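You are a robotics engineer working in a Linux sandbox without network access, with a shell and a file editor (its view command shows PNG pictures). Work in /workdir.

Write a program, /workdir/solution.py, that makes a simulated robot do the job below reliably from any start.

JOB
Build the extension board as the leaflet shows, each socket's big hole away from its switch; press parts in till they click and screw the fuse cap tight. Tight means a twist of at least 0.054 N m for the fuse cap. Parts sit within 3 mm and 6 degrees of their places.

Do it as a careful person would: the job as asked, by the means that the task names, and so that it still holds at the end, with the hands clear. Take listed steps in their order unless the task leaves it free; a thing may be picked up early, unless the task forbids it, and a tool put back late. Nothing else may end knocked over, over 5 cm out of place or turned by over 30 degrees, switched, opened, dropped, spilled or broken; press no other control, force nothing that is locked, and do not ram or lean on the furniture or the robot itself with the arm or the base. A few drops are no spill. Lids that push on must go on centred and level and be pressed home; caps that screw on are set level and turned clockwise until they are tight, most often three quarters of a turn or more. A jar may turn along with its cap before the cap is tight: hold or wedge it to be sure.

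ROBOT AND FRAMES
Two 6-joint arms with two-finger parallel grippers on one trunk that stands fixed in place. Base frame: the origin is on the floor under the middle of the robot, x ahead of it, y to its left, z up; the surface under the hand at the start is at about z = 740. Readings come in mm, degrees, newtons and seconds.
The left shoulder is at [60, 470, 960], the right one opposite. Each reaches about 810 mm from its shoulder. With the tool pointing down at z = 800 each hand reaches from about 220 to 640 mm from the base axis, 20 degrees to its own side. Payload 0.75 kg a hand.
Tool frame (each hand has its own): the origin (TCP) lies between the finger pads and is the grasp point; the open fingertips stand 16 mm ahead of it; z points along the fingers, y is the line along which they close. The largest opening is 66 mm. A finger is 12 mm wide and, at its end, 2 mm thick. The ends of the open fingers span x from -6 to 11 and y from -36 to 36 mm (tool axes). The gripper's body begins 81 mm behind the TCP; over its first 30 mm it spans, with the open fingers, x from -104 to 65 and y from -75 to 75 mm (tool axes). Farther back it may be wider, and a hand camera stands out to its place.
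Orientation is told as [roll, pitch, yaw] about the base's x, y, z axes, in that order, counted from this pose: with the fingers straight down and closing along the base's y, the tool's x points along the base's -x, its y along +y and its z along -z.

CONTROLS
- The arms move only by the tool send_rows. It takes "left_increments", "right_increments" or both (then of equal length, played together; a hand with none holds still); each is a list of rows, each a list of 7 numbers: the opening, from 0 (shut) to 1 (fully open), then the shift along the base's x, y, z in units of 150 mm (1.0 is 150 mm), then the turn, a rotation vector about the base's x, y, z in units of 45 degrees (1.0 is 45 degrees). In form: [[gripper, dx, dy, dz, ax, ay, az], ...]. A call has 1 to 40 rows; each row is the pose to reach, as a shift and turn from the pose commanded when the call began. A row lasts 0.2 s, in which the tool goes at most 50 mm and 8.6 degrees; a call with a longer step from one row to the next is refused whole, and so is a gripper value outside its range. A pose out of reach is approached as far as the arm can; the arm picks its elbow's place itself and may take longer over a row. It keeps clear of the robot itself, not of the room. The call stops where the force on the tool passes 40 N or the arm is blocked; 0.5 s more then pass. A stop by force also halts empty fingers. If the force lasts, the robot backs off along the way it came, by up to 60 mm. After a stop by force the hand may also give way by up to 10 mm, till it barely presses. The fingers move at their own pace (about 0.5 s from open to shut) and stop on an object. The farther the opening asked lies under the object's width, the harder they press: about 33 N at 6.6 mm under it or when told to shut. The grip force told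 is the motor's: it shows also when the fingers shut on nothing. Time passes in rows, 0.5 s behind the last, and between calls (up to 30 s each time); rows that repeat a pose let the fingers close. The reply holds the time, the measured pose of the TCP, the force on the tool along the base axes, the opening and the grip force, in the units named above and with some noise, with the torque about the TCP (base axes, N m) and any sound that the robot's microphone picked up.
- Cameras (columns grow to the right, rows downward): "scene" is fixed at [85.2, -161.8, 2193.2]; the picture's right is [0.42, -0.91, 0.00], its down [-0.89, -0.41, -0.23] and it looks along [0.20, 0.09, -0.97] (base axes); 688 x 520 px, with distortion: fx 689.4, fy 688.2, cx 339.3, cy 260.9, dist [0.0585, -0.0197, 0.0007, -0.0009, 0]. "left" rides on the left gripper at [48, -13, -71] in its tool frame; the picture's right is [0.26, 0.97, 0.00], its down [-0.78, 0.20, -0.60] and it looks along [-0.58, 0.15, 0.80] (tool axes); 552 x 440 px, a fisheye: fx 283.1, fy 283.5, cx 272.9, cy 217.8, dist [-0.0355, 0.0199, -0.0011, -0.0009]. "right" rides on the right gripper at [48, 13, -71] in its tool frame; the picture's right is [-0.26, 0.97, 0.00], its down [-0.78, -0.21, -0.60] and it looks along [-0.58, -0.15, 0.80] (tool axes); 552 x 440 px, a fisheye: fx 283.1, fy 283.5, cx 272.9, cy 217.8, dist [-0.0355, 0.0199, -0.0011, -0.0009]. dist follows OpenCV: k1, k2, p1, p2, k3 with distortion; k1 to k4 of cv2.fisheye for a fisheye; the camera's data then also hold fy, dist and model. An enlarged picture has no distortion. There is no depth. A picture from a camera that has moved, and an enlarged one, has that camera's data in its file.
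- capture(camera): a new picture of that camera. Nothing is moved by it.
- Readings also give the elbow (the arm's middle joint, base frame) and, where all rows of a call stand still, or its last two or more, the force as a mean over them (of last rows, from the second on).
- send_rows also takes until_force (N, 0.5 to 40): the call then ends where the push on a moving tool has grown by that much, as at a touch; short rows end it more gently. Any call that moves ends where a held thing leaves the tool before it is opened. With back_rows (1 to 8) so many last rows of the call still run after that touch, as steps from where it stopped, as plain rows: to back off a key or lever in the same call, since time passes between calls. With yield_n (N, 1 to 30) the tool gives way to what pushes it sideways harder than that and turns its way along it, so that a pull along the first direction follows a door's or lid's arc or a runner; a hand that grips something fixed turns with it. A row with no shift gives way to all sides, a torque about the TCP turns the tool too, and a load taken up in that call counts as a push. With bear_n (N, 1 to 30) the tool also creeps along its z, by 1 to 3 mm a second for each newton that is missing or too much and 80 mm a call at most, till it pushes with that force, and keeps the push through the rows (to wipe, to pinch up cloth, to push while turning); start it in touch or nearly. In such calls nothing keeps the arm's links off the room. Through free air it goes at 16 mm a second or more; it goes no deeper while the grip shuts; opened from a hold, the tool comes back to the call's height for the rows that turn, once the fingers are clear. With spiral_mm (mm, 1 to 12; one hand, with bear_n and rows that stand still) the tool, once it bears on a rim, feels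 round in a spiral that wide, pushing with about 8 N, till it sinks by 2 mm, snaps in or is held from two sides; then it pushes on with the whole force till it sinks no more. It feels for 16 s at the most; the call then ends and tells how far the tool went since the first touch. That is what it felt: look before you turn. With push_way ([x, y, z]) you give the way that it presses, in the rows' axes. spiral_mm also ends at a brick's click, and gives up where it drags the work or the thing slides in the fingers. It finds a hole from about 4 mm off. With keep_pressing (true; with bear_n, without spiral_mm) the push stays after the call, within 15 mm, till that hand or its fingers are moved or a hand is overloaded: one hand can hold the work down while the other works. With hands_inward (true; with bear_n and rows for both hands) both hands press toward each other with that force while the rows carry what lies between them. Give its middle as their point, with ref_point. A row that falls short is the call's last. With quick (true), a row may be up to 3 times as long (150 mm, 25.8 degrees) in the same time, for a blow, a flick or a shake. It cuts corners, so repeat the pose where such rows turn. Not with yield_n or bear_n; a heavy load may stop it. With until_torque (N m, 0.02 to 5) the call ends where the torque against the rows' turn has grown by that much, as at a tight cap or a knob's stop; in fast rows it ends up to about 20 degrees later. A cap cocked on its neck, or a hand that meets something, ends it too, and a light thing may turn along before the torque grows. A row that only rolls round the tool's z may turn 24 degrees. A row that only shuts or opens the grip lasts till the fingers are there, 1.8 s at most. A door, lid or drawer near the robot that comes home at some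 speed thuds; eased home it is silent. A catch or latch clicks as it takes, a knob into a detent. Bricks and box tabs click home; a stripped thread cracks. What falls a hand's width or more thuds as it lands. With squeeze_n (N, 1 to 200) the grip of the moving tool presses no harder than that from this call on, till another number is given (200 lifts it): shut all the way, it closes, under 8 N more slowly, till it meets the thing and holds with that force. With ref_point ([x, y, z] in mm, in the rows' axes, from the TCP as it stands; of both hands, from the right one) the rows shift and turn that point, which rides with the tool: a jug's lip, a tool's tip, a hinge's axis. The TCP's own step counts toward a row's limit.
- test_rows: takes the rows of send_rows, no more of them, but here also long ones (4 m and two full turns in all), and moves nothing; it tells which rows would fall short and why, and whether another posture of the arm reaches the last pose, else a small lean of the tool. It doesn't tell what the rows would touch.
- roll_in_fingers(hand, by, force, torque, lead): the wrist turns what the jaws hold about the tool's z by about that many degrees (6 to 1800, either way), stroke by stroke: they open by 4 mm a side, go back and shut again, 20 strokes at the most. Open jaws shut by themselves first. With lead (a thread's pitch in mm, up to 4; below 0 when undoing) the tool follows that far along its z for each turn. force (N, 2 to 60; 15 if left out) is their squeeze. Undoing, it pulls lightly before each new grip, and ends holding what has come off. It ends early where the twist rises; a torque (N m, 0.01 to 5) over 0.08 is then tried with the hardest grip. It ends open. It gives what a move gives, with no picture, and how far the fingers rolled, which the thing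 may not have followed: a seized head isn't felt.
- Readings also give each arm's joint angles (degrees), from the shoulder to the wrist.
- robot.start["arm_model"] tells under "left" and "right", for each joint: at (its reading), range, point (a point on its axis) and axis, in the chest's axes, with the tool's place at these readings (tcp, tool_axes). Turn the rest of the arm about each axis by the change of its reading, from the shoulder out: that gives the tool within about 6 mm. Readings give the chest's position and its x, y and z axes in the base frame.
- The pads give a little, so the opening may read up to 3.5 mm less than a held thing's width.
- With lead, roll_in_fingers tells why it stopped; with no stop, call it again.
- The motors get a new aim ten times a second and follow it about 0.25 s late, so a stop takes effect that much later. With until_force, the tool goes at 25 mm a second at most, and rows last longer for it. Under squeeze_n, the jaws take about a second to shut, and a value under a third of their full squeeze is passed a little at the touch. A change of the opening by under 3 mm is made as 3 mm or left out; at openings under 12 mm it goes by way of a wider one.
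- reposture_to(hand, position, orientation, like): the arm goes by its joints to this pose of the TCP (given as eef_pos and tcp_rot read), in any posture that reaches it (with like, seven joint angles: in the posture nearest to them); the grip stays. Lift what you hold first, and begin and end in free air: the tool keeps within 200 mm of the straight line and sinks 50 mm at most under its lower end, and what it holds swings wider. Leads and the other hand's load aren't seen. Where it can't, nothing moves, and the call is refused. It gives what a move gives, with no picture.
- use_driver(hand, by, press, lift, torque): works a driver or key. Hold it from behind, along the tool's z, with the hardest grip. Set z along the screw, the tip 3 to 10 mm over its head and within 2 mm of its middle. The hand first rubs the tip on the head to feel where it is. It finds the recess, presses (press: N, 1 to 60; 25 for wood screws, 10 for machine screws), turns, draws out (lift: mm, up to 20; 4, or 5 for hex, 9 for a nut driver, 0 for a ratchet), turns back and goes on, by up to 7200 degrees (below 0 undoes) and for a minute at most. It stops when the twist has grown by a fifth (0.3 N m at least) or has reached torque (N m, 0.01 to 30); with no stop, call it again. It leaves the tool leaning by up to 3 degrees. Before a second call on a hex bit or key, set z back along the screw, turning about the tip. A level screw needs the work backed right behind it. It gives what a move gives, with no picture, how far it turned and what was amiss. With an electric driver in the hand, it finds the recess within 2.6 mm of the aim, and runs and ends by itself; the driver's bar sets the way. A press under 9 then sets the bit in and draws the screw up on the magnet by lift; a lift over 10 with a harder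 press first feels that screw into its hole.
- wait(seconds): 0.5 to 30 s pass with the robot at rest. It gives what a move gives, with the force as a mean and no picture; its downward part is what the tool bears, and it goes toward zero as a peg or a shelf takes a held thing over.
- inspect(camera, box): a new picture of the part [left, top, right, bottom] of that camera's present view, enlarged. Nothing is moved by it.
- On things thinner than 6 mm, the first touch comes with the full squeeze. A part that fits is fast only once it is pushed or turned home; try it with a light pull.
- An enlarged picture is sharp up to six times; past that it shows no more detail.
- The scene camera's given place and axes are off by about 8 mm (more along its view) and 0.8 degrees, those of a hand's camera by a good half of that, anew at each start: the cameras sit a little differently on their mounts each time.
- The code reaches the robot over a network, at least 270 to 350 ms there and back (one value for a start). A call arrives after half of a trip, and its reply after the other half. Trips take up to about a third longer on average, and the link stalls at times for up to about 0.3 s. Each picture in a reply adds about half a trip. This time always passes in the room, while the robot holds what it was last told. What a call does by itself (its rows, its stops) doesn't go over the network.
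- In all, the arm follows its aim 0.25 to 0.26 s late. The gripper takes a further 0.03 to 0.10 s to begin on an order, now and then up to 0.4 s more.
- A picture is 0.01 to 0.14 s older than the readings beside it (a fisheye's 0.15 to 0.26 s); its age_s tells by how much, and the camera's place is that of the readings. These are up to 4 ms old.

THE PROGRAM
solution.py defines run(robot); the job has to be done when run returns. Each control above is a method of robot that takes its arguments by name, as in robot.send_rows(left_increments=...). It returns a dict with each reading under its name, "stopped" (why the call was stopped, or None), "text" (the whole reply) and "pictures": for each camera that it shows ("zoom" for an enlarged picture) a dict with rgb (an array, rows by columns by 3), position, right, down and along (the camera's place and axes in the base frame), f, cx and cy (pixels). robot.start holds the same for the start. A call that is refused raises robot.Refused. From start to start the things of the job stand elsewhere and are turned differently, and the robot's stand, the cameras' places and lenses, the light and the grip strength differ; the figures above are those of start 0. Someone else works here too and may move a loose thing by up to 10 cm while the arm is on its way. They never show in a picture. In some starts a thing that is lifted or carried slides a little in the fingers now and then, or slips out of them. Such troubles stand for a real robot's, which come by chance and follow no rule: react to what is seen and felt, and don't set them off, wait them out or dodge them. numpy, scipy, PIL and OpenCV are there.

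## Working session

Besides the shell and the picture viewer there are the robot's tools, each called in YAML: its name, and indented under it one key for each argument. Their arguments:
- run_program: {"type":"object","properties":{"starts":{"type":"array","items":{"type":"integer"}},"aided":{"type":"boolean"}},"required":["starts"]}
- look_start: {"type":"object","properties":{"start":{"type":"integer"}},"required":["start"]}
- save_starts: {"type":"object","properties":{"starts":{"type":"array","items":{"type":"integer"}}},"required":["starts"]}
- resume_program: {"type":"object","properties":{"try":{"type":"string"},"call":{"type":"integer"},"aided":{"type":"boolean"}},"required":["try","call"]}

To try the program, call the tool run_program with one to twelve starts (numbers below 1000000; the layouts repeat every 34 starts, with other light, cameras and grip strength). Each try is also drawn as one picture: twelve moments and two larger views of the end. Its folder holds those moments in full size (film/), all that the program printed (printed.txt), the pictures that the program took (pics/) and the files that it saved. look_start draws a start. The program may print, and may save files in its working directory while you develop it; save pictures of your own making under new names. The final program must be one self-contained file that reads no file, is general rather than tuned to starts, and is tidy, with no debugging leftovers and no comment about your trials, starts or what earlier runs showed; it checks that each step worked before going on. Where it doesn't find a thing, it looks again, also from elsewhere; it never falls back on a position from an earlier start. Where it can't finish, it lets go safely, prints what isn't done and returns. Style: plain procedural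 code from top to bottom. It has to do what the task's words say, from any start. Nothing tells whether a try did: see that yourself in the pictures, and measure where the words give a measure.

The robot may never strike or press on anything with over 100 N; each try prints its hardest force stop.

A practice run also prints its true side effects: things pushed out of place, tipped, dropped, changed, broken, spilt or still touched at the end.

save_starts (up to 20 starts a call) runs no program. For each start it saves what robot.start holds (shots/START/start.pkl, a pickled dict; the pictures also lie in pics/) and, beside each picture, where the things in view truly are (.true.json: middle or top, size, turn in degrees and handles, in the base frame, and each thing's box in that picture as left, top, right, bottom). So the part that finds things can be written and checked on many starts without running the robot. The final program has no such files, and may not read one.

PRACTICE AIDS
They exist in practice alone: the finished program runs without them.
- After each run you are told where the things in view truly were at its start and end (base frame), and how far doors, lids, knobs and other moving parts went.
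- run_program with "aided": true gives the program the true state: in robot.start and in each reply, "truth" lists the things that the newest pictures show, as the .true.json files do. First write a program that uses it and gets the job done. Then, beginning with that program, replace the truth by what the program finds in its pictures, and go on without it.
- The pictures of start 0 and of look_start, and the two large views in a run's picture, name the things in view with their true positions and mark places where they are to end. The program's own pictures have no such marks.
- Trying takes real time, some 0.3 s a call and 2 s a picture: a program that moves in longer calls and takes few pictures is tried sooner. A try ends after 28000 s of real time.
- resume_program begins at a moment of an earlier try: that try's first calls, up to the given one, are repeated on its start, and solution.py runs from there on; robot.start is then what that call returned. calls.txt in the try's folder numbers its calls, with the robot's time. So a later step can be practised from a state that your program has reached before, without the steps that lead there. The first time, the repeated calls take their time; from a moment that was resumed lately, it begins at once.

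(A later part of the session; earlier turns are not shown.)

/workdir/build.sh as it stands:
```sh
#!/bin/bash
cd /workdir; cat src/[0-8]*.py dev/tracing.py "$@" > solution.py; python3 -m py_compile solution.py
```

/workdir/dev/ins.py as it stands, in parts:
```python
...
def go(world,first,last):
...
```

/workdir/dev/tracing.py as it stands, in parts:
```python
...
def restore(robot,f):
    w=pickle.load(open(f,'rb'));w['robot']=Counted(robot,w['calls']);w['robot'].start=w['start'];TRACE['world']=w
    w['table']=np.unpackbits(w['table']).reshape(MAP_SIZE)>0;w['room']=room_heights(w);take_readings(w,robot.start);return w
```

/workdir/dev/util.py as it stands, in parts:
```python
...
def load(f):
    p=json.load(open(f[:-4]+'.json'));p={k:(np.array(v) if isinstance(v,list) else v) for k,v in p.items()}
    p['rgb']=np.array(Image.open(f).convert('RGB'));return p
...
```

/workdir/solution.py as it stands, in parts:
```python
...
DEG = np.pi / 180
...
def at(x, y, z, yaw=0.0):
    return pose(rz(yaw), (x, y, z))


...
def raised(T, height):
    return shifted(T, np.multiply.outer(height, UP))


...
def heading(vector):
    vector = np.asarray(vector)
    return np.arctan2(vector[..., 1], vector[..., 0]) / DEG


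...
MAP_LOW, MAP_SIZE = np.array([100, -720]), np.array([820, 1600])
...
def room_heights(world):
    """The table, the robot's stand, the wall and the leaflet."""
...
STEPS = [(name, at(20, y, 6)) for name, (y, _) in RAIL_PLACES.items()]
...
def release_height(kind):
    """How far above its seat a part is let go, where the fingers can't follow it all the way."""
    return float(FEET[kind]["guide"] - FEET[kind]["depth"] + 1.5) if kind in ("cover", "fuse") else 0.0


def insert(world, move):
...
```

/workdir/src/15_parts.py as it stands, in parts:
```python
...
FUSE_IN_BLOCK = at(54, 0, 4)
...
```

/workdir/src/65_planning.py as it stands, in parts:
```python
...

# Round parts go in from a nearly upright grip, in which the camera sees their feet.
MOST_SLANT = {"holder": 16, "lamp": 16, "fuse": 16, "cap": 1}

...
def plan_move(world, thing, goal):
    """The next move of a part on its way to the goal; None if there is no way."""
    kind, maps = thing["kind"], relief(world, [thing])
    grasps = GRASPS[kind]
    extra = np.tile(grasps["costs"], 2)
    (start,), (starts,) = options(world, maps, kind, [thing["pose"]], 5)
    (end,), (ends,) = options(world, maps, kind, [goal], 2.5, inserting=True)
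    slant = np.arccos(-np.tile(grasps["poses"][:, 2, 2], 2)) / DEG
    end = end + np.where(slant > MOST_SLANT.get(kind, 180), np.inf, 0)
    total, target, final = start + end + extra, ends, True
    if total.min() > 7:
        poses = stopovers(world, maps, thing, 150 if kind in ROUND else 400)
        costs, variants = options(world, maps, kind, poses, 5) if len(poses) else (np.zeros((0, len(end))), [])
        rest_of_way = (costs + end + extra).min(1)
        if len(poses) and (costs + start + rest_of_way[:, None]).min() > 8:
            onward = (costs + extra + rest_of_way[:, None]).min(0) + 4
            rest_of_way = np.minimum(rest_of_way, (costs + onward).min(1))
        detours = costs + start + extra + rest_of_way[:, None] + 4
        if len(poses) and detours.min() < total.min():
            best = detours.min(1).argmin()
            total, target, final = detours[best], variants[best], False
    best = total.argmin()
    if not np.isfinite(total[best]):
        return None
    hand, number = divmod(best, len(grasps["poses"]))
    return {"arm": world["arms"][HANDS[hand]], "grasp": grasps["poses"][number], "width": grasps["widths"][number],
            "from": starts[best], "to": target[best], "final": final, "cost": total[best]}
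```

```bash
cd /workdir && cat src/70_surveying.py src/75_handling.py src/80_inserting.py dev/ins.py dev/tracing.py dev/e29.py dev/e28.py dev/e27.py
```

```text
# ---------------------------------------------------------------- the map of the table

def survey(world):
    """Maps the table with the scene camera while both arms are parked."""
    view = add_contrast(top_view(scene_tiles(world), WORK_LOW, WORK_HIGH))
    return read_survey(world, view)


def read_survey(world, view):
    things = find_things(view, {"shell": 1, "cover": 1, "frame": 1, "block": 1})
    world["leaflet"] = find_leaflet(view)
    things += find_things(view, {kind: count for kind, count in COUNTS.items() if kind not in ("shell", "cover", "frame", "block")})
    world["things"], world["board"] = things, things[0]
    pixels = np.stack(np.meshgrid(np.arange(MAP_SIZE[1]), np.arange(MAP_SIZE[0])), -1)
    spots = np.concatenate([pixels[..., ::-1] + MAP_LOW, np.full((*MAP_SIZE, 1), TABLE)], -1)
    pixels = project(view, spots)[0].astype(np.float32)
    world["table"] = cv2.remap(cv2.erode(view["on table"], np.ones((31, 31))), pixels, None, cv2.INTER_NEAREST) > 0
    world["wall"] = max(max(surroundings(thing["kind"], thing["pose"], 0)[:, 1].max() for thing in things) + 30,
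                        world["board"]["pose"][1, 3] + 530)
    world["room"] = room_heights(world)


def remap(world):
    for arm in world["arms"].values():
        travel(world, arm, PARKED[arm["hand"]])
    view = add_contrast(top_view(scene_tiles(world), WORK_LOW, WORK_HIGH))
    kept = [thing for thing in world["things"] if thing is world["board"] or thing["state"] == "seated"
            or thing["state"] == "loose" and likeness(view, thing["kind"], thing["pose"]) > 0.5]
    for thing in kept:
        cover_up(view, silhouette(view, thing))
    find_leaflet(view)
    wanted = {kind: count - sum(thing["kind"] == kind for thing in kept) for kind, count in COUNTS.items()}
    found = find_things(view, {kind: count for kind, count in wanted.items() if count})
    world["things"] = kept + found
    trace("remap", wanted, [(t["kind"], t["pose"][:2, 3].round()) for t in found])


# ---------------------------------------------------------------- looking closely, picking up, putting down

def neighbours(world, thing, reach=200):
    return [(MODELS[other["kind"]], other["pose"]) for other in world["things"]
            if other["pose"] is not thing["pose"] and other["kind"] != "fuse" and other["state"] in STANDING and norm(centre_of(other) - centre_of(thing)) < reach]


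def about(T, point, shift, turn, axes=np.eye(3)):
    """Covariance of the pose T from doubts that are told at a point and in axes of their own."""
    L = lever(T[:3, 3] - point) @ np.kron(np.eye(2), axes)
    return L @ spread(shift, turn) @ L.T


def look_at(world, arm, thing, doubt):
    """The pose of a loose thing as this hand sees it; None if it isn't near its place on the map."""
    kind, T = thing["kind"], thing["pose"]
    picture = hand_picture(world, arm, surroundings(kind, T, 8 + 2 * doubt))
    if picture is None:
        return None
    others = [fingers(arm), *neighbours(world, thing)]
    swing = min(1.2 * doubt, 60 * doubt / np.ptp(bounds(kind), axis=0).max())
    fits = [locate(picture, MODELS[kind], guess,
                   about(guess, centre_of(thing), (doubt, doubt, 1.5), (0.6, 0.6, swing)), others)
            for guess in lookalikes(kind, T)]
    fit = max(filter(None, fits), key=lambda fit: fit["score"], default=None)
    trace("look", kind, [round(fit["score"], 2) for fit in fits if fit], fit and twist_to(T, fit["pose"]), picture=picture, fits=[fit])
    return fit["pose"] if fit and fit["score"] > 0.5 else None


def look_at_fuse(world, arm, fuse):
    """The fuse is thin, so its block is found first."""
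    block = next(thing for thing in world["things"] if thing["kind"] == "block")
    T = look_at(world, arm, block, 6)
    if T is None:
        return None
    block["pose"] = T
    return look_at(world, arm, {**fuse, "pose": T @ FUSE_IN_BLOCK}, 1.5)


def held_pose(arm):
    return tool_pose(arm) @ arm["in hand"]


def look_in_hand(arm, picture, others=()):
    """Finds how the part lies between the fingers: as it was taken, or else after a slide."""
    thing, tool = arm["held"], tool_pose(arm)
    fits = []
    for T, shift, swing, handicap in ((tool @ inv(arm["grasp"]), 1.1, 1, 0), (held_pose(arm), 4, 6, 0.06)):
        covariance = about(T, apply(tool, (2, 0, 11)), (shift, 0.8, shift), (0.7, swing, 0.7), tool[:3, :3])
        fit = locate(picture, MODELS[thing["kind"]], T, covariance, [fingers(arm), *others], good=0.9)
        if fit:
            fits.append({**fit, "score": fit["score"] - handicap})
    fit = max(fits, key=lambda fit: fit["score"], default=None)
    trace("in hand", thing["kind"], [round(fit["score"], 2) for fit in fits], fit and twist_to(inv(arm["grasp"]), inv(tool) @ fit["pose"]), picture=picture, fits=[fit])
    if not fit or fit["score"] < 0.5:
        raise Setback(f"the {thing['kind']} isn't seen between the fingers")
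    arm["in hand"] = inv(tool) @ fit["pose"]


def pick_up(world, thing, move, seen):
    arm, kind = move["arm"], thing["kind"]
    T = seen @ inv(thing["pose"]) @ move["from"] @ move["grasp"]
    arrive(world, arm, raised(T, 18), np.array([(0, 0, 12)]), 1.0)
    glide(world, arm, T, 4)
    trace("at grasp", twist_to(T, tool_pose(arm)), arm["force"])
    if tool_pose(arm)[2, 3] - T[2, 3] > 4:
        raise Setback(f"the fingers don't get down round the {kind}")
    set_grip(world, arm, 0)
    trace("shut", arm["opening"], move["width"], twist_to(T, tool_pose(arm)), arm["force"])
    if not -4 < arm["opening"] - move["width"] < 5:
        set_grip(world, arm, min(arm["opening"], move["width"]) + 10)
        raise Setback(f"the fingers haven't shut on the {kind}")
    grasp = move["grasp"] @ nudged(np.eye(4), twist_to(np.eye(4), inv(T) @ tool_pose(arm)) * (1, 0, 1, 0, 1, 0))
    arm.update({"held": thing, "grasp": grasp, "in hand": inv(grasp), "held width": arm["opening"]})
    thing["state"] = "held"
    glide(world, arm, raised(T, HOVER))
    if np.ptp(bounds(kind), axis=0).max() > 100:
        look_in_hand(arm, hand_picture(world, arm, surroundings(kind, held_pose(arm), 8), 1000))


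def let_go(world, arm, spare):
    thing = arm["held"]
    thing["pose"], thing["state"], arm["held"] = held_pose(arm), "loose", None
    set_grip(world, arm, arm["opening"] + 2 * spare + 2)


def put_down(world, arm, target):
    thing = arm["held"]
    travel(world, arm, joints_for(arm, raised(target @ arm["grasp"], HOVER)))
    look_in_hand(arm, hand_picture(world, arm, surroundings(thing["kind"], held_pose(arm), 10)))
    T = target @ inv(arm["in hand"])
    glide(world, arm, raised(T, 8))
    glide(world, arm, raised(T, -2), 3)
    trace("put down", twist_to(T, tool_pose(arm)), arm["force"])
    let_go(world, arm, 5)
    thing["pose"] = target
    glide(world, arm, raised(T, HOVER))


def fetch(world, thing, goal):
    """Gets a part into a hand that can bring it to the goal."""
    for _ in range(6):
        world["moves"] += 1
        move = plan_move(world, thing, goal)
        if move is None:
            raise Setback(f"no hand can get at the {thing['kind']}")
        arm = move["arm"]
        trace("plan", thing["kind"], arm["hand"], move["final"], round(move["cost"], 1), move["width"], move["to"][:3, 3], "tilts", [round(angle_between(-(move[end] @ move["grasp"])[:3, 2], UP)) for end in ("from", "to")])
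        make_way(world, arm)
        arm["grip"] = min(move["width"] + 10, FULL_OPENING)
        travel(world, arm, joints_for(arm, raised(move["from"] @ move["grasp"], HOVER)))
        seen = look_at_fuse(world, arm, thing) if thing.get("in block") else look_at(world, arm, thing, 6)
        if seen is None:
            thing["state"] = "lost"
            raise Setback(f"the {thing['kind']} isn't where it was")
        if norm(twist_to(thing["pose"], seen)[3:]) > 25:
            thing["pose"] = seen
            continue
        pick_up(world, thing, move, seen)
        if move["final"]:
            return move
        put_down(world, arm, move["to"])
    raise Setback(f"the {thing['kind']} doesn't come into a good grip")


# ---------------------------------------------------------------- putting parts in
# A part is tilted so that one corner of its foot dips into the hole, with room to spare. The corner is
# then moved against the hole's walls, and the part is righted as it goes down along them.

STEPS = [(name, at(20, y, 6)) for name, (y, _) in RAIL_PLACES.items()]
STEPS += [("surge guard", at(-108, 0, 6)), ("frame", at(0, 0, 29)), ("charger", at(-106, 24, 24))]
STEPS += [("socket", at(x, 24, 24)) for x in COLUMNS] + [("switch", at(x, -30, 24)) for x in COLUMNS]
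STEPS += [("holder", at(-113, -30, 24)), ("lamp", at(-86, -30, 24)), ("cover", at(0, 0, 40))]
STEPS += [("fuse", at(-113, -30, 36)), ("cap", at(-113, -30, 52))]
# Each kind's foot: its size and its tilts along x and y; the room that its corner is given; and how far
# under the rim it lies when dipped, when fully worked in and when seated. The cover's holes go over the
# modules, so its corner is that of the modules and its room lies outward.
FEET = {kind: dict(zip(("size", "tilts", "spare", "dip", "depth", "guide"), map(np.array, values)))
        for kinds, *values in (
            (RAIL_PLACES, (200, 12), (2, 23), 2.8, 4.3, 8, 7),
            (["surge guard"], (24, 40), (17, 10), 2.8, 3.8, 6, 5.5),
            (["frame"], (260, 104), (1.5, 3.8), 2.8, 3.6, 5.5, 5),
            (["charger"], (18, 40), (24, 11), 2.8, 4.7, 13, 16),
            (["socket"], (36, 40), (12, 11), 2.8, 4.7, 13, 16),
            (["switch"], (18, 25), (24, 18), 2.8, 4.5, 13, 16),
            (["holder"], (14, 14), (24, 24), 2.0, 3.6, 13, 16),
            (["lamp"], (10, 10), (24, 24), 1.8, 3.0, 13, 16),
            (["cover"], (240, 93), (9, 7), -2.8, 3.6, 4.5, 12),
            (["fuse"], (6, 6), (24, 24), 1.2, 2.0, 13, 24))
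        for kind in kinds}


def board_model(world):
    """The board as it is built so far. What lies under the frame is too dim to be of use."""
    seated = [thing for thing in world["things"] if thing["state"] == "seated"]
    faces = FACES["shell"]
    if any(thing["kind"] == "frame" for thing in seated):
        faces = SHELL_WALL + patch(rectangle(260, 104), 20, "shade")
        seated = [thing for thing in seated if thing["place"][2, 3] > 20]
    return solid(faces + [face for thing in seated for face in placed(FACES[thing["kind"]], thing["place"])])


def move_board(world, T):
    world["board"]["pose"] = T
    for thing in world["things"]:
        if thing["state"] == "seated":
            thing["pose"] = T @ thing["place"]


def look_at_board(world, arm, picture, place, doubt):
    T = world["board"]["pose"]
    others = [fingers(arm)] + ([(MODELS[arm["held"]["kind"]], held_pose(arm))] if arm["held"] else [])
    covariance = about(T, apply(T, place[:3, 3]), (doubt, doubt, 1.0), (0.3, 0.3, doubt / 3))
    fit = locate(picture, board_model(world), T, covariance, others)
    trace("board", fit and round(fit["score"], 2), fit and twist_to(T @ place, fit["pose"] @ place), picture=picture, fits=[fit])
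    if not fit or fit["score"] < 0.4:
        raise Setback("the board isn't where it was")
    move_board(world, fit["pose"])


def line_up(world, arm, place, doubt):
    """Finds the held part and the board in one picture."""
    kind = arm["held"]["kind"]
    low, high = bounds(kind)
    rim = frame_points(low[0] - 45, high[0] + 45, low[1] - 45, high[1] + 45, FEET[kind]["guide"], 30)
    picture = hand_picture(world, arm, np.vstack([surroundings(kind, held_pose(arm), 6),
                                                  apply(world["board"]["pose"] @ place, rim)]))
    look_in_hand(arm, picture, [(board_model(world), world["board"]["pose"])])
    look_at_board(world, arm, picture, place, doubt)


def corners_of(kind):
    """The ways in which the foot of a part can lead: toward its corners, or all round."""
    if kind in ROUND:
        return list(rz(np.arange(0, 360, 45))[:, :2, 0])
    return [np.array(signs) for signs in ((1, 1), (-1, 1), (-1, -1), (1, -1))[:2 if kind == "cover" else 4]]


def dipped(kind, corner, sideways, depth, tilt):
    """The pose, from its seat, of a tilted part whose corner lies so far beyond its place and under the rim."""
    foot = FEET[kind]
    angles, point = foot["tilts"] * corner * tilt, np.r_[corner * foot["size"] / 2, 0]
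    return pose(rot((-angles[1], angles[0], 0)), point + np.r_[corner * sideways, foot["guide"] - depth]) @ pose(p=-point)


def best_corner(world, arm, place, tried):
    """The corner with which the hand has most room, and that rather pushes the board back than away."""
    kind, seat = arm["held"]["kind"], world["board"]["pose"] @ place
    maps, corners = relief(world), corners_of(kind)
    tools = np.array([seat @ dipped(kind, corner, 0, 4, 1) @ inv(arm["in hand"]) for corner in corners])
    q, final = joints_for(arm, tools), joints_for(arm, seat @ inv(arm["in hand"]))
    tips = clearances(maps[:1], tools, opened(TIP_POINTS, arm["opening"]))[0]
    points = np.vstack([opened(ROOT_POINTS, arm["opening"]), BODY_POINTS])
    body = clearances(maps[1:2], tools, points)[0]
    drift = seat[:2, :2].T @ (world["board"]["pose"] - world["home"])[:2, 3]
    eye = apply(tools, arm["camera"][None, :3, 3])[:, 0] - tools[:, :3, 3]
    costs = (np.abs(q - final).max(1) / 15 + np.maximum(6 - leeway(q), 0) * 3 + np.maximum(1 - tips, 0)
             + np.maximum(6 - body, 0) * 3 + 50 * near_stand(arm, q, points) + np.array(corners) @ drift * FEET[kind]["spare"] / 25
             + np.maximum(0.65 - eye[:, 2] / np.linalg.norm(eye, axis=1), 0) * 12
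             + [2 * sum(np.array_equal(corner, other) for other in tried) for corner in corners])
    trace("corners", costs, leeway(q).round(), tips.round(), body.round())
    return corners[costs.argmin()]


def height_left(world, arm, place):
    """How far the highest corner of the held part's foot stands above its seat."""
    foot = level(rectangle(*FEET[arm["held"]["kind"]]["size"]), 0)
    return apply(inv(world["board"]["pose"] @ place) @ held_pose(arm), foot)[:, 2].max()


def work_in(world, arm, place, corner):
    """Takes the held part from above its hole down into it; True if it went in."""
    kind = arm["held"]["kind"]
    size, _, spare, dip, depth, guide = FEET[kind].values()
    over, long = 0.7 * spare, size[0] > 100

    def tool(*stage):
        return world["board"]["pose"] @ place @ dipped(kind, corner, *stage) @ inv(arm["in hand"])

    glide(world, arm, tool(-spare, -8, 1), 15)
    line_up(world, arm, place, 2)
    point = apply(arm["in hand"], np.r_[corner * size / 2, 0])
    arrive(world, arm, tool(-spare, -3, 1), np.array([point, arm["in hand"][:3, 3]]), 1.0)
    trace("above", corner, cstate(world, arm, place, corner))
    sink(world, arm, tool(-spare, dip, 1), point)
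    trace("dipped", cstate(world, arm, place, corner), arm["force"])
    # Stages: sideways in x and y, depth, tilt along x and y, push along x and y, and the rows that it takes.
    stages = [(-spare, -spare, dip, 1, 1, 0, 0, 0)]
    if long:
        stages += [(over, -spare, dip + 0.5, 1, 1, 1, 0, 3), (over, -spare, dip + 0.5, 0, 1, 1, 0, 3)]
    stages += [(over, over, dip + 1, not long, 1, 1, 1, 3), (over, over, min(depth, 2 * dip + 1), 0, 0, 1, 1, 8),
               (0, 0, depth, 0, 0, 0, 0, 3)]
    for a, b in zip(stages, stages[1:]):
        rows = np.linspace(a, b, b[-1] + 1)[1:]
        path = joints_for(arm, np.array([tool(row[:2], row[2], row[3:5]) for row in rows]))
        pushes = (rows[:, 5:7] * corner * np.copysign(0.4, spare)) @ (world["board"]["pose"] @ place)[:3, :2].T
        follow(world, arm, path, [strain(arm, q, apply(true_pose(arm, q), point), push) for q, push in zip(path, pushes)])
        trace("stage", cstate(world, arm, place, corner), arm["force"])
    line_up(world, arm, place, 3)
    trace("in?", round(height_left(world, arm, place), 1), off(world, arm, place))
    return guide - height_left(world, arm, place) > 0.4 * min(depth, guide)


def press(world, arm, point, forces=(12, 20, 27, 34, 41, 48)):
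    """Pushes down at a point, harder each time, till something clicks."""
    push, before = strain(arm, arm["target"], point, -UP), 0
    for force in forces:
        ramp = np.r_[np.linspace(before, force, 5)[1:], force]
        reply, before = follow(world, arm, [arm["target"]] * 5, np.outer(ramp, push), pressing=True), force
        trace("press", force, twist_to(true_pose(arm, arm["target"]), tool_pose(arm)), arm["force"])
        if "snap" in reply["text"] or reply["stopped"]:
            break
    follow(world, arm, [arm["target"]] * 2, pressing=True)
    return "snap" in reply["text"]


def touch_board(world, arms, spot):
    """Sets the shut fingertips of the best placed of these hands on a spot of the board; gives that arm."""
    maps, point = relief(world), apply(world["board"]["pose"], spot)
    tools = pose(ATTITUDES, point - ATTITUDES @ FINGERTIP)
    costs = np.array([tool_costs(arm, maps, raised(tools, 6), np.zeros(len(tools)), True) for arm in arms])
    if not np.isfinite(costs.min()):
        raise Setback("no hand can press on the board")
    arm, T = arms[costs.min(1).argmin()], tools[costs.min(0).argmin()]
    make_way(world, arm)
    arm["grip"] = 0
    travel(world, arm, joints_for(arm, raised(T, 40)))
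    look_at_board(world, arm, hand_picture(world, arm, box_corners(point - 70, point + (70, 70, 0))), pose(p=spot), 4)
    T = shifted(T, apply(world["board"]["pose"], spot) - point)
    arrive(world, arm, raised(T, 4), FINGERTIP[None], 1.2)
    glide(world, arm, T, 3)
    return arm


def press_with_fingertips(world, thing):
    spot = (22, -7) if thing["kind"] in ("frame", "cover") else (0, 0)
    arm = touch_board(world, list(world["arms"].values()), apply(thing["place"], (*spot, bounds(thing["kind"])[1][2])))
    clicked = press(world, arm, apply(true_pose(arm, arm["target"]), FINGERTIP))
    glide(world, arm, raised(true_pose(arm, arm["target"]), HOVER))
    return clicked


def release_height(kind):
    """How far above its seat a part is let go, where the fingers can't follow it all the way."""
    return float(FEET[kind]["guide"] - FEET[kind]["depth"] + 1.5) if kind in ("cover", "fuse") else 0.0


def insert(world, move):
    arm = move["arm"]
    thing, tried = arm["held"], []
    kind = thing["kind"]
    place = raised(inv(world["board"]["pose"]) @ move["to"], -release_height(kind))
    travel(world, arm, joints_for(arm, raised(move["to"] @ move["grasp"], HOVER)))
    line_up(world, arm, place, 4)
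    checkpoint(world, "above%d" % world["step"])
    wins = 0
    for _ in range(10):
        tried.append(best_corner(world, arm, place, tried))
        if work_in(world, arm, place, tried[-1]):
            wins += 1
            if wins >= world.get("repeat", 1):
                break
        glide(world, arm, raised(tool_pose(arm), 8 + FEET[kind]["guide"] - height_left(world, arm, place)))
    else:
        raise Setback(f"the {kind} doesn't go in")
    trace("TRIES", kind, wins, len(tried))
    clicked = kind in (*RAIL_PLACES, "fuse")
    if not release_height(kind):
        glide(world, arm, raised(true_pose(arm, arm["target"]), -max(height_left(world, arm, place) - 1, 0)), 3)
        clicked = clicked or press(world, arm, apply(world["board"]["pose"] @ place, middle(kind)), (12, 20, 27))
    let_go(world, arm, 2.5)
    glide(world, arm, raised(true_pose(arm, arm["target"]), HOVER))
    thing.update(state="seated", place=place, pose=world["board"]["pose"] @ place)
    picture = hand_picture(world, arm, surroundings(kind, thing["pose"], 25))
    fit = locate(picture, MODELS[kind], thing["pose"], spread((1.5, 1.5, 4), 1), [fingers(arm), *neighbours(world, thing)])
    trace("check", round(fit["score"], 2), twist_to(np.eye(4), inv(thing["pose"]) @ fit["pose"]), picture=picture, fits=[fit])
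    if not clicked:
        trace("fingertips", press_with_fingertips(world, thing))


def off(world,arm,place): 
    P=inv(world['board']['pose']@place)@held_pose(arm);return np.r_[P[:3,3],rotvec(P[:3,:3])]
def cstate(world,arm,place,sg):
    F=FEET[arm['held']['kind']];a,b=F['size'];guide=F['guide']
    M=inv(world['board']['pose']@place)@held_pose(arm);c=np.r_[sg*(a,b)/2,0]
    p=apply(M,c)-c
    return np.r_[p[:2]*np.sign(sg)*np.sign(F['spare']),guide-p[2],rotvec(M[:3,:3])]
def go(world,first,last):
    world.setdefault('home',world['board']['pose'])
    for world['step'] in range(first,last):
        kind,place=STEPS[world['step']]
        print('=====',world['step'],kind)
        for attempt in range(3):
            try:
                thing=[t for t in world['things'] if t['kind']==kind and t['state']=='loose'][0]
                move=fetch(world,thing,world['board']['pose']@raised(place,release_height(kind)))
                insert(world,move)
                break
            except Setback as e:
                print('SETBACK',e)
                if any(a['held'] for a in world['arms'].values()): return
                for a in world['arms'].values():
                    if tool_pose(a)[2,3]<850: glide(world,a,raised(tool_pose(a),50))
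                remap(world)
        else: return
        checkpoint(world,'done%d'%world['step'])
import pickle,time,os,sys
from PIL import Image
np.set_printoptions(precision=2,suppress=True,linewidth=220)
TRACE={'n':0,'world':None}
def trace(*a,picture=None,fits=()):
    tag=''
    if picture is not None:
        TRACE['n']+=1;tag='#%d'%TRACE['n']
        im=(255*(picture['rgb']/255.)**.7).astype(np.uint8)
        for r in fits:
            if r is None: continue
            px=project(picture,apply(r['pose'],r['edges']['points']))[0]
            for (u,v),m in zip(px,r['matched']):
                cv2.circle(im,(int(round(u)),int(round(v))),1,(0,255,0) if m>.5 else (255,0,255),-1)
        Image.fromarray(im).save('o%03d.jpg'%TRACE['n'],quality=88)
        pickle.dump({'jpg':cv2.imencode('.jpg',picture['rgb'],[1,96])[1],**{k:v for k,v in picture.items() if k not in('rgb','smooth')},
           'fits':[r and r['pose'] for r in fits],'tag':a[:2],'arms':{h:{k:v for k,v in arm.items() if k!='lens'} for h,arm in TRACE['world']['arms'].items()},
           'things':TRACE['world']['things']},open('p%03d.pkl'%TRACE['n'],'wb'))
    print('[%d]'%TRACE['world']['robot'].calls,*[str(x).replace('np.float64','') for x in a],tag,flush=True)
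KNOWN=('time_s','eef_pos','tcp_rot','wrist_force','mean force','moment','opening','gripper_force','joint angles','elbow','chest position','chest axes','stops so far')
class Counted:
    def __init__(s,robot,calls=0): s.r=robot;s.calls=calls;s.start=robot.start;s.Refused=robot.Refused;s.last=robot.start
    def __getattr__(s,name):
        def f(**k):
            r=getattr(s.r,name)(**k);s.calls+=1;s.last=r
            extra=[l for l in r['text'].split('\n') if l.split(':')[0].replace('left_','').replace('right_','') not in KNOWN and 'joints allow' not in l and name!='inspect']
            if extra: print('[%d] ROBOT'%s.calls,name,' | '.join(extra)[:400])
            return r
        return f
def checkpoint(world,name):
    pickle.dump({**{k:v for k,v in world.items() if k not in('robot','room','table')},'table':np.packbits(world['table']),'calls':world['robot'].calls,'start':{'pictures':{'scene':world['robot'].start['pictures']['scene']}}},open('ck_%s.pkl'%name,'wb'))
    print('CHECKPOINT',name,world['robot'].calls)
def restore(robot,f):
    w=pickle.load(open(f,'rb'));w['robot']=Counted(robot,w['calls']);w['robot'].start=w['start'];TRACE['world']=w
    w['table']=np.unpackbits(w['table']).reshape(MAP_SIZE)>0;w['room']=room_heights(w);take_readings(w,robot.start);return w
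def run(robot):
    world=restore(robot,'/workdir/runs/033_start0/ck_done10.pkl')
    world['repeat']=3
    t=[t for t in world['things'] if t['kind']=='socket' and t['place'][0,3]>90][0]
    print(press_with_fingertips(world,t))
    go(world,16,17)
def run(robot):
    world=restore(robot,'/workdir/runs/033_start0/ck_done10.pkl')
    world['repeat']=3
    go(world,14,16)
def run(robot):
    world=restore(robot,'/workdir/runs/033_start0/ck_done10.pkl')
    world['repeat']=1
    t=[t for t in world['things'] if t['kind']=='socket' and t['place'][0,3]>90][0]
    print(press_with_fingertips(world,t))
    go(world,11,14)
    world['repeat']=3
    go(world,14,16)
```

View /workdir/start0/pics/000_scene.png

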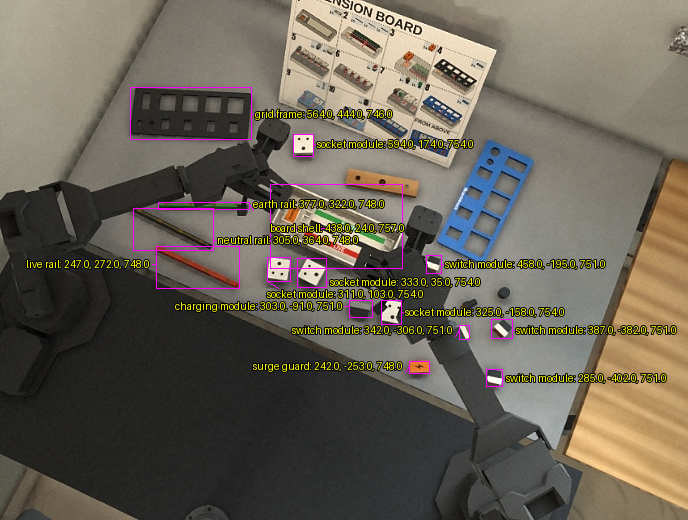

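```bash
cd /workdir && ls runs | tail -50 | tr '\n' ' '; ls v | head -80 | tr '\n' ' '; ls shots | tr '\n' ' '; cat dev/e26.py dev/e20.py; cat shots/0/pics/000_scene.true.json | head -c 3000
```

```text
004_start0 004_start1 005_start0 006_start0 007_start0 007_start13 007_start2 007_start27 007_start30 007_start6 008_start0 008_start1 009_start0 010_start0 010_start17 011_start1 011_start11 011_start14 011_start24 011_start25 011_start31 011_start32 011_start4 011_start8 011_start9 012_start0 013_start0 014_start0 015_start0 016_start0 017_start0 018_start0 019_start0 020_start0 021_start0 022_start0 023_start0 024_start0 025_start0 026_start0 027_start0 028_start0 029_start0 030_start0 031_start0 032_start0 033_start0 034_start0 035_start0 036_start0 a.png a0.png a1.png a7.png b.png c.png m.png m0.png m12.png m18.png m24.png m30.png m6.png s0.png 0 1 10 11 12 13 14 15 16 17 18 19 2 20 21 22 23 24 25 26 27 28 29 3 30 31 32 33 4 5 6 7 8 9 def run(robot):
    world=restore(robot,'/workdir/runs/026_start0/ck_done4.pkl')
    t=[t for t in world['things'] if t['kind']=='charger'][0]
    T=np.array([[0.12, -0.224, 0.967, 297.683], [0.028, 0.975, 0.222, -108.67], [-0.992, 0.0, 0.124, 748.839], [0.0, 0.0, 0.0, 1.0]])
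    t['pose']=pose(Rotation.from_matrix(T[:3,:3]).as_matrix(),T[:3,3])
    [t for t in world['things'] if t['kind']=='frame'][0]['place'][2,3]=29
    arm=world['arms']['left'];make_way(world,arm)
    poke(world,arm,(22,-7,41))
    world['repeat']=3
    go(world,5,11)
def run(robot):
    world=restore(robot,'/workdir/runs/013_start0/ck_cal.pkl')
    arm=world['arms']['left'];make_way(world,arm)
    T=pose(rz(-40)@DOWN,(430,40,880));q0=joints_for(arm,T)
    travel(world,arm,q0);rng=np.random.default_rng(0);log=[]
    for k in range(260):
        size=rng.choice([.05,.1,.2,.3,.5,.8,1.3,2.5],6)
        sg=np.where(rng.random(6)<.3,-1,1)*np.sign(arm['way']+1e-9)
        sg=np.where(np.abs(arm['target']-q0)>3,-np.sign(arm['target']-q0),sg)
        n=rng.choice([1,3,6]);before=arm['joints'].copy();t0=arm['target'].copy();w0=arm['way'].copy();a0=arm['aim'].copy()
        r=follow(world,arm,np.linspace(t0,t0+size*sg,n+1)[1:])
        log.append(dict(n=n,before=before,t0=t0,w0=w0,a0=a0,t=arm['target'].copy(),w=arm['way'].copy(),a=arm['aim'].copy(),after=arm['joints'].copy(),time=r['time_s'],f=arm['force']))
    pickle.dump(log,open('log.pkl','wb'))
{"time_s": 0.0, "things": [{"name": "board shell", "centre": [438.0, 24.0, 757.0], "size": [268.0, 112.0, 34.0], "yaw": -91.0, "tilt": 0, "foot_top_z": [740.0, 774.0], "box": [270, 184, 402, 268]}, {"name": "earth rail", "centre": [377.0, 322.0, 748.0], "size": [200.0, 12.0, 16.0], "yaw": -67.0, "tilt": 0, "foot_top_z": [740.0, 756.0], "box": [158, 202, 249, 209]}, {"name": "neutral rail", "centre": [305.0, 364.0, 748.0], "size": [200.0, 12.0, 16.0], "yaw": 87.0, "tilt": 0, "foot_top_z": [740.0, 756.0], "box": [133, 208, 213, 250]}, {"name": "live rail", "centre": [247.0, 272.0, 748.0], "size": [200.0, 12.0, 16.0], "yaw": 89.0, "tilt":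 0, "foot_top_z": [740.0, 756.0], "box": [156, 246, 239, 288]}, {"name": "surge guard", "centre": [242.0, -253.0, 748.0], "size": [24.0, 40.0, 16.0], "yaw": 26.0, "tilt": 0, "foot_top_z": [740.0, 756.0], "box": [409, 361, 429, 373]}, {"name": "grid frame", "centre": [564.0, 444.0, 746.0], "size": [268.0, 112.0, 11.0], "yaw": -69.0, "tilt": 0, "foot_top_z": [740.0, 751.0], "box": [130, 87, 251, 139]}, {"name": "socket module", "centre": [594.0, 174.0, 754.0], "size": [44.0, 45.0, 28.0], "yaw": 115.0, "tilt": 0, "foot_top_z": [740.0, 768.0], "box": [293, 134, 313, 156]}, {"name": "switch module", "centre": [458.0, -195.0, 751.0], "size": [22.0, 30.0, 28.0], "yaw": 3.0, "tilt": 82, "foot_top_z": [738.0, 763.0], "box": [426, 255, 441, 273]}, {"name": "socket module", "centre": [311.0, 103.0, 754.0], "size": [44.0, 45.0, 28.0], "yaw": -75.0, "tilt": 0, "foot_top_z": [740.0, 768.0], "box": [267, 257, 290, 281]}, {"name": "switch module", "centre": [285.0, -402.0, 751.0], "size": [22.0, 30.0, 28.0], "yaw": 12.0, "tilt": 82, "foot_top_z": [738.0, 763.0], "box": [486, 369, 502, 386]}, {"name": "socket module", "centre": [333.0, 35.0, 754.0], "size": [44.0, 45.0, 28.0], "yaw": 176.0, "tilt": 0, "foot_top_z": [740.0, 768.0], "box": [297, 258, 326, 287]}, {"name": "switch module", "centre": [342.0, -306.0, 751.0], "size": [22.0, 30.0, 28.0], "yaw": 134.0, "tilt": 82, "foot_top_z": [738.0, 763.0], "box": [459, 325, 469, 339]}, {"name": "socket module", "centre": [325.0, -158.0, 754.0], "size": [44.0, 45.0, 28.0], "yaw": 103.0, "tilt": 0, "foot_top_z": [740.0, 768.0], "box": [381, 300, 401, 324]}, {"name": "switch module", "centre": [387.0, -382.0, 751.0], "size": [22.0, 30.0, 28.0], "yaw": -23.0, "tilt": 82, "foot_top_z": [738.0, 763.0], "box": [491, 319, 512, 338]}, {"name": "charging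 module", "centre": [303.0, -91.0, 751.0], "size": [22.0, 45.0, 28.0], "yaw": -168.0, "tilt": 82, "foot_top_z": [738.0, 763.0], "box": [349, 300, 372, 317]}, {"name": "pilot lamp", "centre": [556.0, 267.0, 747.0], "size": [14.0, 14.0, 30.0], "yaw": 33.0, "tilt": 90, "foot_top_z": [740.0, 754.0]}]}
```

```bash
cd /workdir && python3 -c "
import json
for s in range(34):
    t=json.load(open(f'shots/{s}/pics/000_scene.true.json'))['things']
    b=[x for x in t if x['name']=='board shell'][0]
    print(s,b['centre'],b['yaw'],[ (x['name'][:6],x['centre'][:2],x['tilt']) for x in t if any(k in x['name'] for k in('cap','fuse','cover','block','holder','lamp'))])
"; python3 - <<'E'
import pickle,numpy as np
np.set_printoptions(precision=1,suppress=True)
w=pickle.load(open('/workdir/runs/035_start0/ck_done15.pkl','rb'))
for t in w['things']: print(t['kind'],t['state'],t['pose'][:3,3],t['pose'][:3,0],t['pose'][:3,2])
print(w['calls'])
E
ls runs/035_start0 | head -30; ls runs/035_start0/film
```

```text
0 [438.0, 24.0, 757.0] -91.0 [('pilot ', [556.0, 267.0], 90)]
1 [385.0, 230.0, 757.0] -90.0 [('cartri', [491.0, 177.0], 0)]
2 [435.0, 130.0, 757.0] -90.0 [('pilot ', [248.0, 280.0], 90)]
3 [485.0, 180.0, 757.0] -90.0 [('pilot ', [622.0, 147.0], 90)]
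4 [431.0, 94.0, 757.0] -88.0 [('pilot ', [560.0, -31.0], 90)]
5 [485.0, 180.0, 757.0] -90.0 [('cartri', [600.0, 125.0], 0)]
6 [484.0, 135.0, 757.0] -93.0 [('cartri', [606.0, 55.0], 0)]
7 [435.0, 30.0, 757.0] -90.0 [('cartri', [545.0, -25.0], 0)]
8 [449.0, 159.0, 757.0] 87.0 [('cartri', [569.0, 101.0], 0)]
9 [414.0, 37.0, 757.0] 78.0 [('cartri', [553.0, -62.0], 0)]
10 [494.0, 226.0, 757.0] -88.0 [('pilot ', [616.0, 348.0], 90)]
11 [444.0, 120.0, 757.0] -89.0 [('cartri', [547.0, 78.0], 0)]
12 [396.0, 15.0, 757.0] -88.0 [('cartri', [492.0, 15.0], 0)]
13 [445.0, 57.0, 757.0] -91.0 [('cartri', [559.0, 110.0], 0)]
14 [446.0, 128.0, 757.0] -89.0 [('pilot ', [414.0, 387.0], 90)]
15 [441.0, 254.0, 757.0] -88.0 [('pilot ', [335.0, 209.0], 90)]
16 [487.0, 171.0, 757.0] -90.0 [('pilot ', [374.0, 206.0], 90)]
17 [503.0, 178.0, 757.0] -90.0 [('cartri', [614.0, 150.0], 0)]
18 [435.0, 130.0, 757.0] -90.0 [('pilot ', [315.0, -39.0], 90)]
19 [438.0, 19.0, 757.0] -91.0 [('pilot ', [554.0, 136.0], 90)]
20 [444.0, 45.0, 757.0] -95.0 [('pilot ', [335.0, 100.0], 90)]
21 [444.0, 163.0, 757.0] -88.0 [('pilot ', [348.0, 153.0], 90)]
22 [439.0, 207.0, 757.0] -90.0 [('pilot ', [385.0, 25.0], 90)]
23 [420.0, 108.0, 757.0] -92.0 [('pilot ', [364.0, -63.0], 90)]
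24 [461.0, 238.0, 757.0] 88.0 [('pilot ', [298.0, 258.0], 90)]
25 [435.0, 180.0, 757.0] -90.0 [('cartri', [572.0, 163.0], 0)]
26 [438.0, 185.0, 757.0] -88.0 [('pilot ', [400.0, 370.0], 90)]
27 [439.0, 92.0, 757.0] -87.0 [('cartri', [570.0, 32.0], 0)]
28 [444.0, 40.0, 757.0] 90.0 [('cartri', [570.0, -8.0], 0)]
29 [490.0, 97.0, 757.0] -91.0 [('pilot ', [624.0, 236.0], 90)]
30 [439.0, 66.0, 757.0] -89.0 [('pilot ', [310.0, 51.0], 90)]
31 [435.0, 180.0, 757.0] -90.0 [('cartri', [538.0, 69.0], 0)]
32 [435.0, 30.0, 757.0] -90.0 [('cartri', [539.0, -72.0], 0)]
33 [451.0, 16.0, 757.0] -90.0 [('pilot ', [384.0, 332.0], 90)]
shell loose [414.7  30.8 740.2] [ 0.1 -1.  -0. ] [ 0. -0.  1.]
cover loose [ 646.2 -257.   740. ] [-1.   0.1  0. ] [0. 0. 1.]
block loose [587.2 -32.5 740. ] [-0.2  1.   0. ] [0. 0. 1.]
live rail seated [389.8   8.3 746.2] [ 0.1 -1.  -0. ] [ 0. -0.  1.]
neutral rail seated [416.6  10.8 746.1] [ 0.1 -1.  -0. ] [ 0. -0.  1.]
earth rail seated [443.5  13.4 746. ] [ 0.1 -1.  -0. ] [ 0. -0.  1.]
socket seated [433.4  88.7 764.4] [ 0.1 -1.  -0. ] [ 0. -0.  1.]
socket seated [438.3  36.9 764.1] [ 0.1 -1.  -0. ] [ 0. -0.  1.]
socket seated [443.3 -14.8 763.8] [ 0.1 -1.  -0. ] [ 0. -0.  1.]
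socket seated [448.2 -66.6 763.6] [ 0.1 -1.  -0. ] [ 0. -0.  1.]
surge guard seated [404.5 138.3 746.7] [ 0.1 -1.  -0. ] [ 0. -0.  1.]
lamp seated [376.8 113.4 764.7] [ 0.1 -1.  -0. ] [ 0. -0.  1.]
switch seated [379.6  83.6 764.6] [-0.1  1.   0. ] [ 0. -0.  1.]
holder seated [374.2 140.3 764.9] [ 0.1 -1.  -0. ] [ 0. -0.  1.]
switch loose [ 478.9 -206.6  748.9] [-0.1 -0.  -1. ] [-1.  -0.   0.1]
switch loose [ 411.1 -398.4  748.9] [-0.1  0.  -1. ] [-0.9  0.4  0.1]
switch loose [ 310.8 -411.7  748.9] [-0.1 -0.  -1. ] [-1.  -0.2  0.1]
cap loose [ 471.5 -368.3  740. ] [1. 0. 0.] [0. 0. 1.]
charger seated [428.6 138.5 764.6] [ 0.1 -1.  -0. ] [ 0. -0.  1.]
frame seated [414.8  30.6 769.2] [ 0.1 -1.  -0. ] [ 0. -0.  1.]
846
calls.txt
ck_above14.pkl
ck_above15.pkl
ck_done14.pkl
ck_done15.pkl
film
film.png
o001.jpg
o002.jpg
o003.jpg
o004.jpg
o005.jpg
o006.jpg
o007.jpg
o008.jpg
o009.jpg
o010.jpg
o011.jpg
o012.jpg
o013.jpg
o014.jpg
o015.jpg
o016.jpg
o017.jpg
o018.jpg
o019.jpg
o020.jpg
o021.jpg
o022.jpg
o023.jpg
00_1385s.png
01_1385s.png
02_1459s.png
03_1459s.png
04_1459s.png
05_1537s.png
06_1537s.png
07_1618s.png
08_1618s.png
09_1618s.png
10_1691s.png
11_1691s.png
```

```bash
cd /workdir && cat > dev/e30.py <<'E'
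def run(robot):
    world=restore(robot,'/workdir/runs/035_start0/ck_done15.pkl')
    block=[t for t in world['things'] if t['kind']=='block'][0]
    world['things'].append({"kind":"fuse","in block":True,"pose":block['pose']@FUSE_IN_BLOCK,"state":"loose"})
    world['repeat']=3
    go(world,17,18)
E
./build.sh dev/ins.py dev/e30.py
```

```text
(no output)
```

resume_program:
  try: "035_start0"
  call: 846

```text
start 0: the program crashed; ended at 1701 s after 11 calls; force stops 0; side effects: none; picture: runs/037_start0/film.png
truly, at the start (base frame, mm): board shell middle [438.0, 24.0, 757.0], turned -91.0 degrees; earth rail middle [377.0, 322.0, 748.0], turned -67.0 degrees; neutral rail middle [305.0, 364.0, 748.0], turned 87.0 degrees; live rail middle [247.0, 272.0, 748.0], turned 89.0 degrees; surge guard middle [242.0, -253.0, 748.0], turned 26.0 degrees; grid frame middle [564.0, 444.0, 746.0], turned -69.0 degrees; socket module middle [594.0, 174.0, 754.0], turned 115.0 degrees; switch module middle [458.0, -195.0, 751.0], turned 3.0 degrees; socket module middle [311.0, 103.0, 754.0], turned -75.0 degrees; switch module middle [285.0, -402.0, 751.0], turned 12.0 degrees; socket module middle [333.0, 35.0, 754.0], turned 176.0 degrees; switch module middle [342.0, -306.0, 751.0], turned 134.0 degrees; socket module middle [325.0, -158.0, 754.0], turned 103.0 degrees; switch module middle [387.0, -382.0, 751.0], turned -23.0 degrees; charging module middle [303.0, -91.0, 751.0], turned -168.0 degrees; pilot lamp middle [556.0, 267.0, 747.0], turned 33.0 degrees
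truly, at the end (base frame, mm): board shell middle [411.0, 45.0, 757.0], turned -85.0 degrees; neutral rail middle [413.0, 25.0, 754.0], turned -85.0 degrees; live rail middle [386.0, 23.0, 754.0], turned -85.0 degrees; cartridge fuse middle [596.0, -76.0, 760.0], turned -77.0 degrees; grid frame middle [411.0, 45.0, 775.0], turned -85.0 degrees; socket module middle [430.0, 103.0, 778.0], turned -85.0 degrees; switch module middle [458.0, -195.0, 751.0], turned 3.0 degrees; socket module middle [434.0, 51.0, 778.0], turned -85.0 degrees; switch module middle [285.0, -402.0, 751.0], turned 12.0 degrees; socket module middle [443.0, -52.0, 779.0], turned -85.0 degrees; switch module middle [376.0, 99.0, 778.0], turned -84.0 degrees; socket module middle [439.0, 0.0, 778.0], turned -84.0 degrees; switch module middle [387.0, -382.0, 751.0], turned -23.0 degrees; charging module middle [426.0, 153.0, 778.0], turned 94.0 degrees; pilot lamp middle [374.0, 128.0, 779.0], turned 4.0 degrees; fuse holder middle [371.0, 155.0, 782.0], turned 43.0 degrees
===== 17 fuse
SETBACK no hand can get at the fuse
[857] remap {'shell': 0, 'live rail': 0, 'neutral rail': 0, 'earth rail': 0, 'surge guard': 0, 'frame': 0, 'charger': 0, 'socket': 0, 'switch': 0, 'holder': 0, 'lamp': 0, 'cover': 0, 'cap': 0, 'block': 0} [] 
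Traceback (most recent call last):
  File "solution.py", line 1896, in run
    go(world,17,18)
    ~~^^^^^^^^^^^^^
  File "solution.py", line 1879, in go
    thing=[t for t in world['things'] if t['kind']==kind and t['state']=='loose'][0]
          ~~~~~~~~~~~~~~~~~~~~~~~~~~~~~~~~~~~~~~~~~~~~~~~~~~~~~~~~~~~~~~~~~~~~~~~^^^
IndexError: list index out of range
```

```bash
cd /workdir && python3 - <<'E'
import re
p='src/65_planning.py';s=open(p).read()
s=s.replace('''# Round parts go in from a nearly upright grip, in which the camera sees their feet.
MOST_SLANT = {"holder": 16, "lamp": 16, "fuse": 16, "cap": 1}''','''# How far the tool may lean on a round part that is put in, with the camera higher and lower: its foot must be seen.
LEANS = {"holder": (-16, 16), "lamp": (-16, 16), "fuse": (-11, 41), "cap": (-1, 1)}''')
s=s.replace('''    slant = np.arccos(-np.tile(grasps["poses"][:, 2, 2], 2)) / DEG
    end = end + np.where(slant > MOST_SLANT.get(kind, 180), np.inf, 0)
''','''    lean = np.tile(heading(-grasps["poses"][:, 2, [2, 0]]), 2)
    end = end + np.where(lean == np.clip(lean, *LEANS.get(kind, (-180, 180))), 0, np.inf)
''')
open(p,'w').write(s)
E
cat > dev/e30.py <<'E'
def run(robot):
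    world=restore(robot,'/workdir/runs/035_start0/ck_done15.pkl')
    block=[t for t in world['things'] if t['kind']=='block'][0]
    block['pose']=block['pose']@at(0,0,0,180)
    world['things'].append({"kind":"fuse","in block":True,"pose":block['pose']@FUSE_IN_BLOCK,"state":"loose"})
    world['repeat']=3
    go(world,17,18)
E
./build.sh dev/ins.py dev/e30.py && cat > dev/t15.py <<'E'
import sys;sys.path.insert(0,'/workdir')
from solution import *
w=pickle.load(open('/workdir/runs/035_start0/ck_done15.pkl','rb'));w['table']=np.unpackbits(w['table']).reshape(MAP_SIZE)>0;w['room']=room_heights(w)
block=[t for t in w['things'] if t['kind']=='block'][0]
block['pose']=block['pose']@at(0,0,0,180)
f={"kind":"fuse","in block":True,"pose":block['pose']@FUSE_IN_BLOCK,"state":"loose"};w['things'].append(f)
t=time.time();m=plan_move(w,f,w['board']['pose']@raised(STEPS[17][1],release_height('fuse')));print(time.time()-t)
print(m and {k:v for k,v in m.items() if k!='arm'}, m and m['arm']['hand'])
E
python3 dev/t15.py
```

```text
0.04623913764953613
{'grasp': array([[ 0.82, -0.  , -0.57,  9.18],
       [-0.  , -1.  ,  0.  ,  0.  ],
       [-0.57,  0.  , -0.82, 36.58],
       [ 0.  ,  0.  ,  0.  ,  1.  ]]), 'width': np.int64(6), 'from': array([[ -0.88,   0.48,   0.  , 600.04],
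       [ -0.48,  -0.88,   0.  , -84.98],
       [  0.  ,   0.  ,   1.  , 744.  ],
       [  0.  ,   0.  ,   0.  ,   1.  ]]), 'to': array([[ -0.42,   0.91,   0.  , 374.31],
       [ -0.91,  -0.42,  -0.  , 140.18],
       [ -0.  ,  -0.01,   1.  , 789.36],
       [  0.  ,   0.  ,   0.  ,   1.  ]]), 'final': True, 'cost': np.float64(6.507935245774062)} right
```

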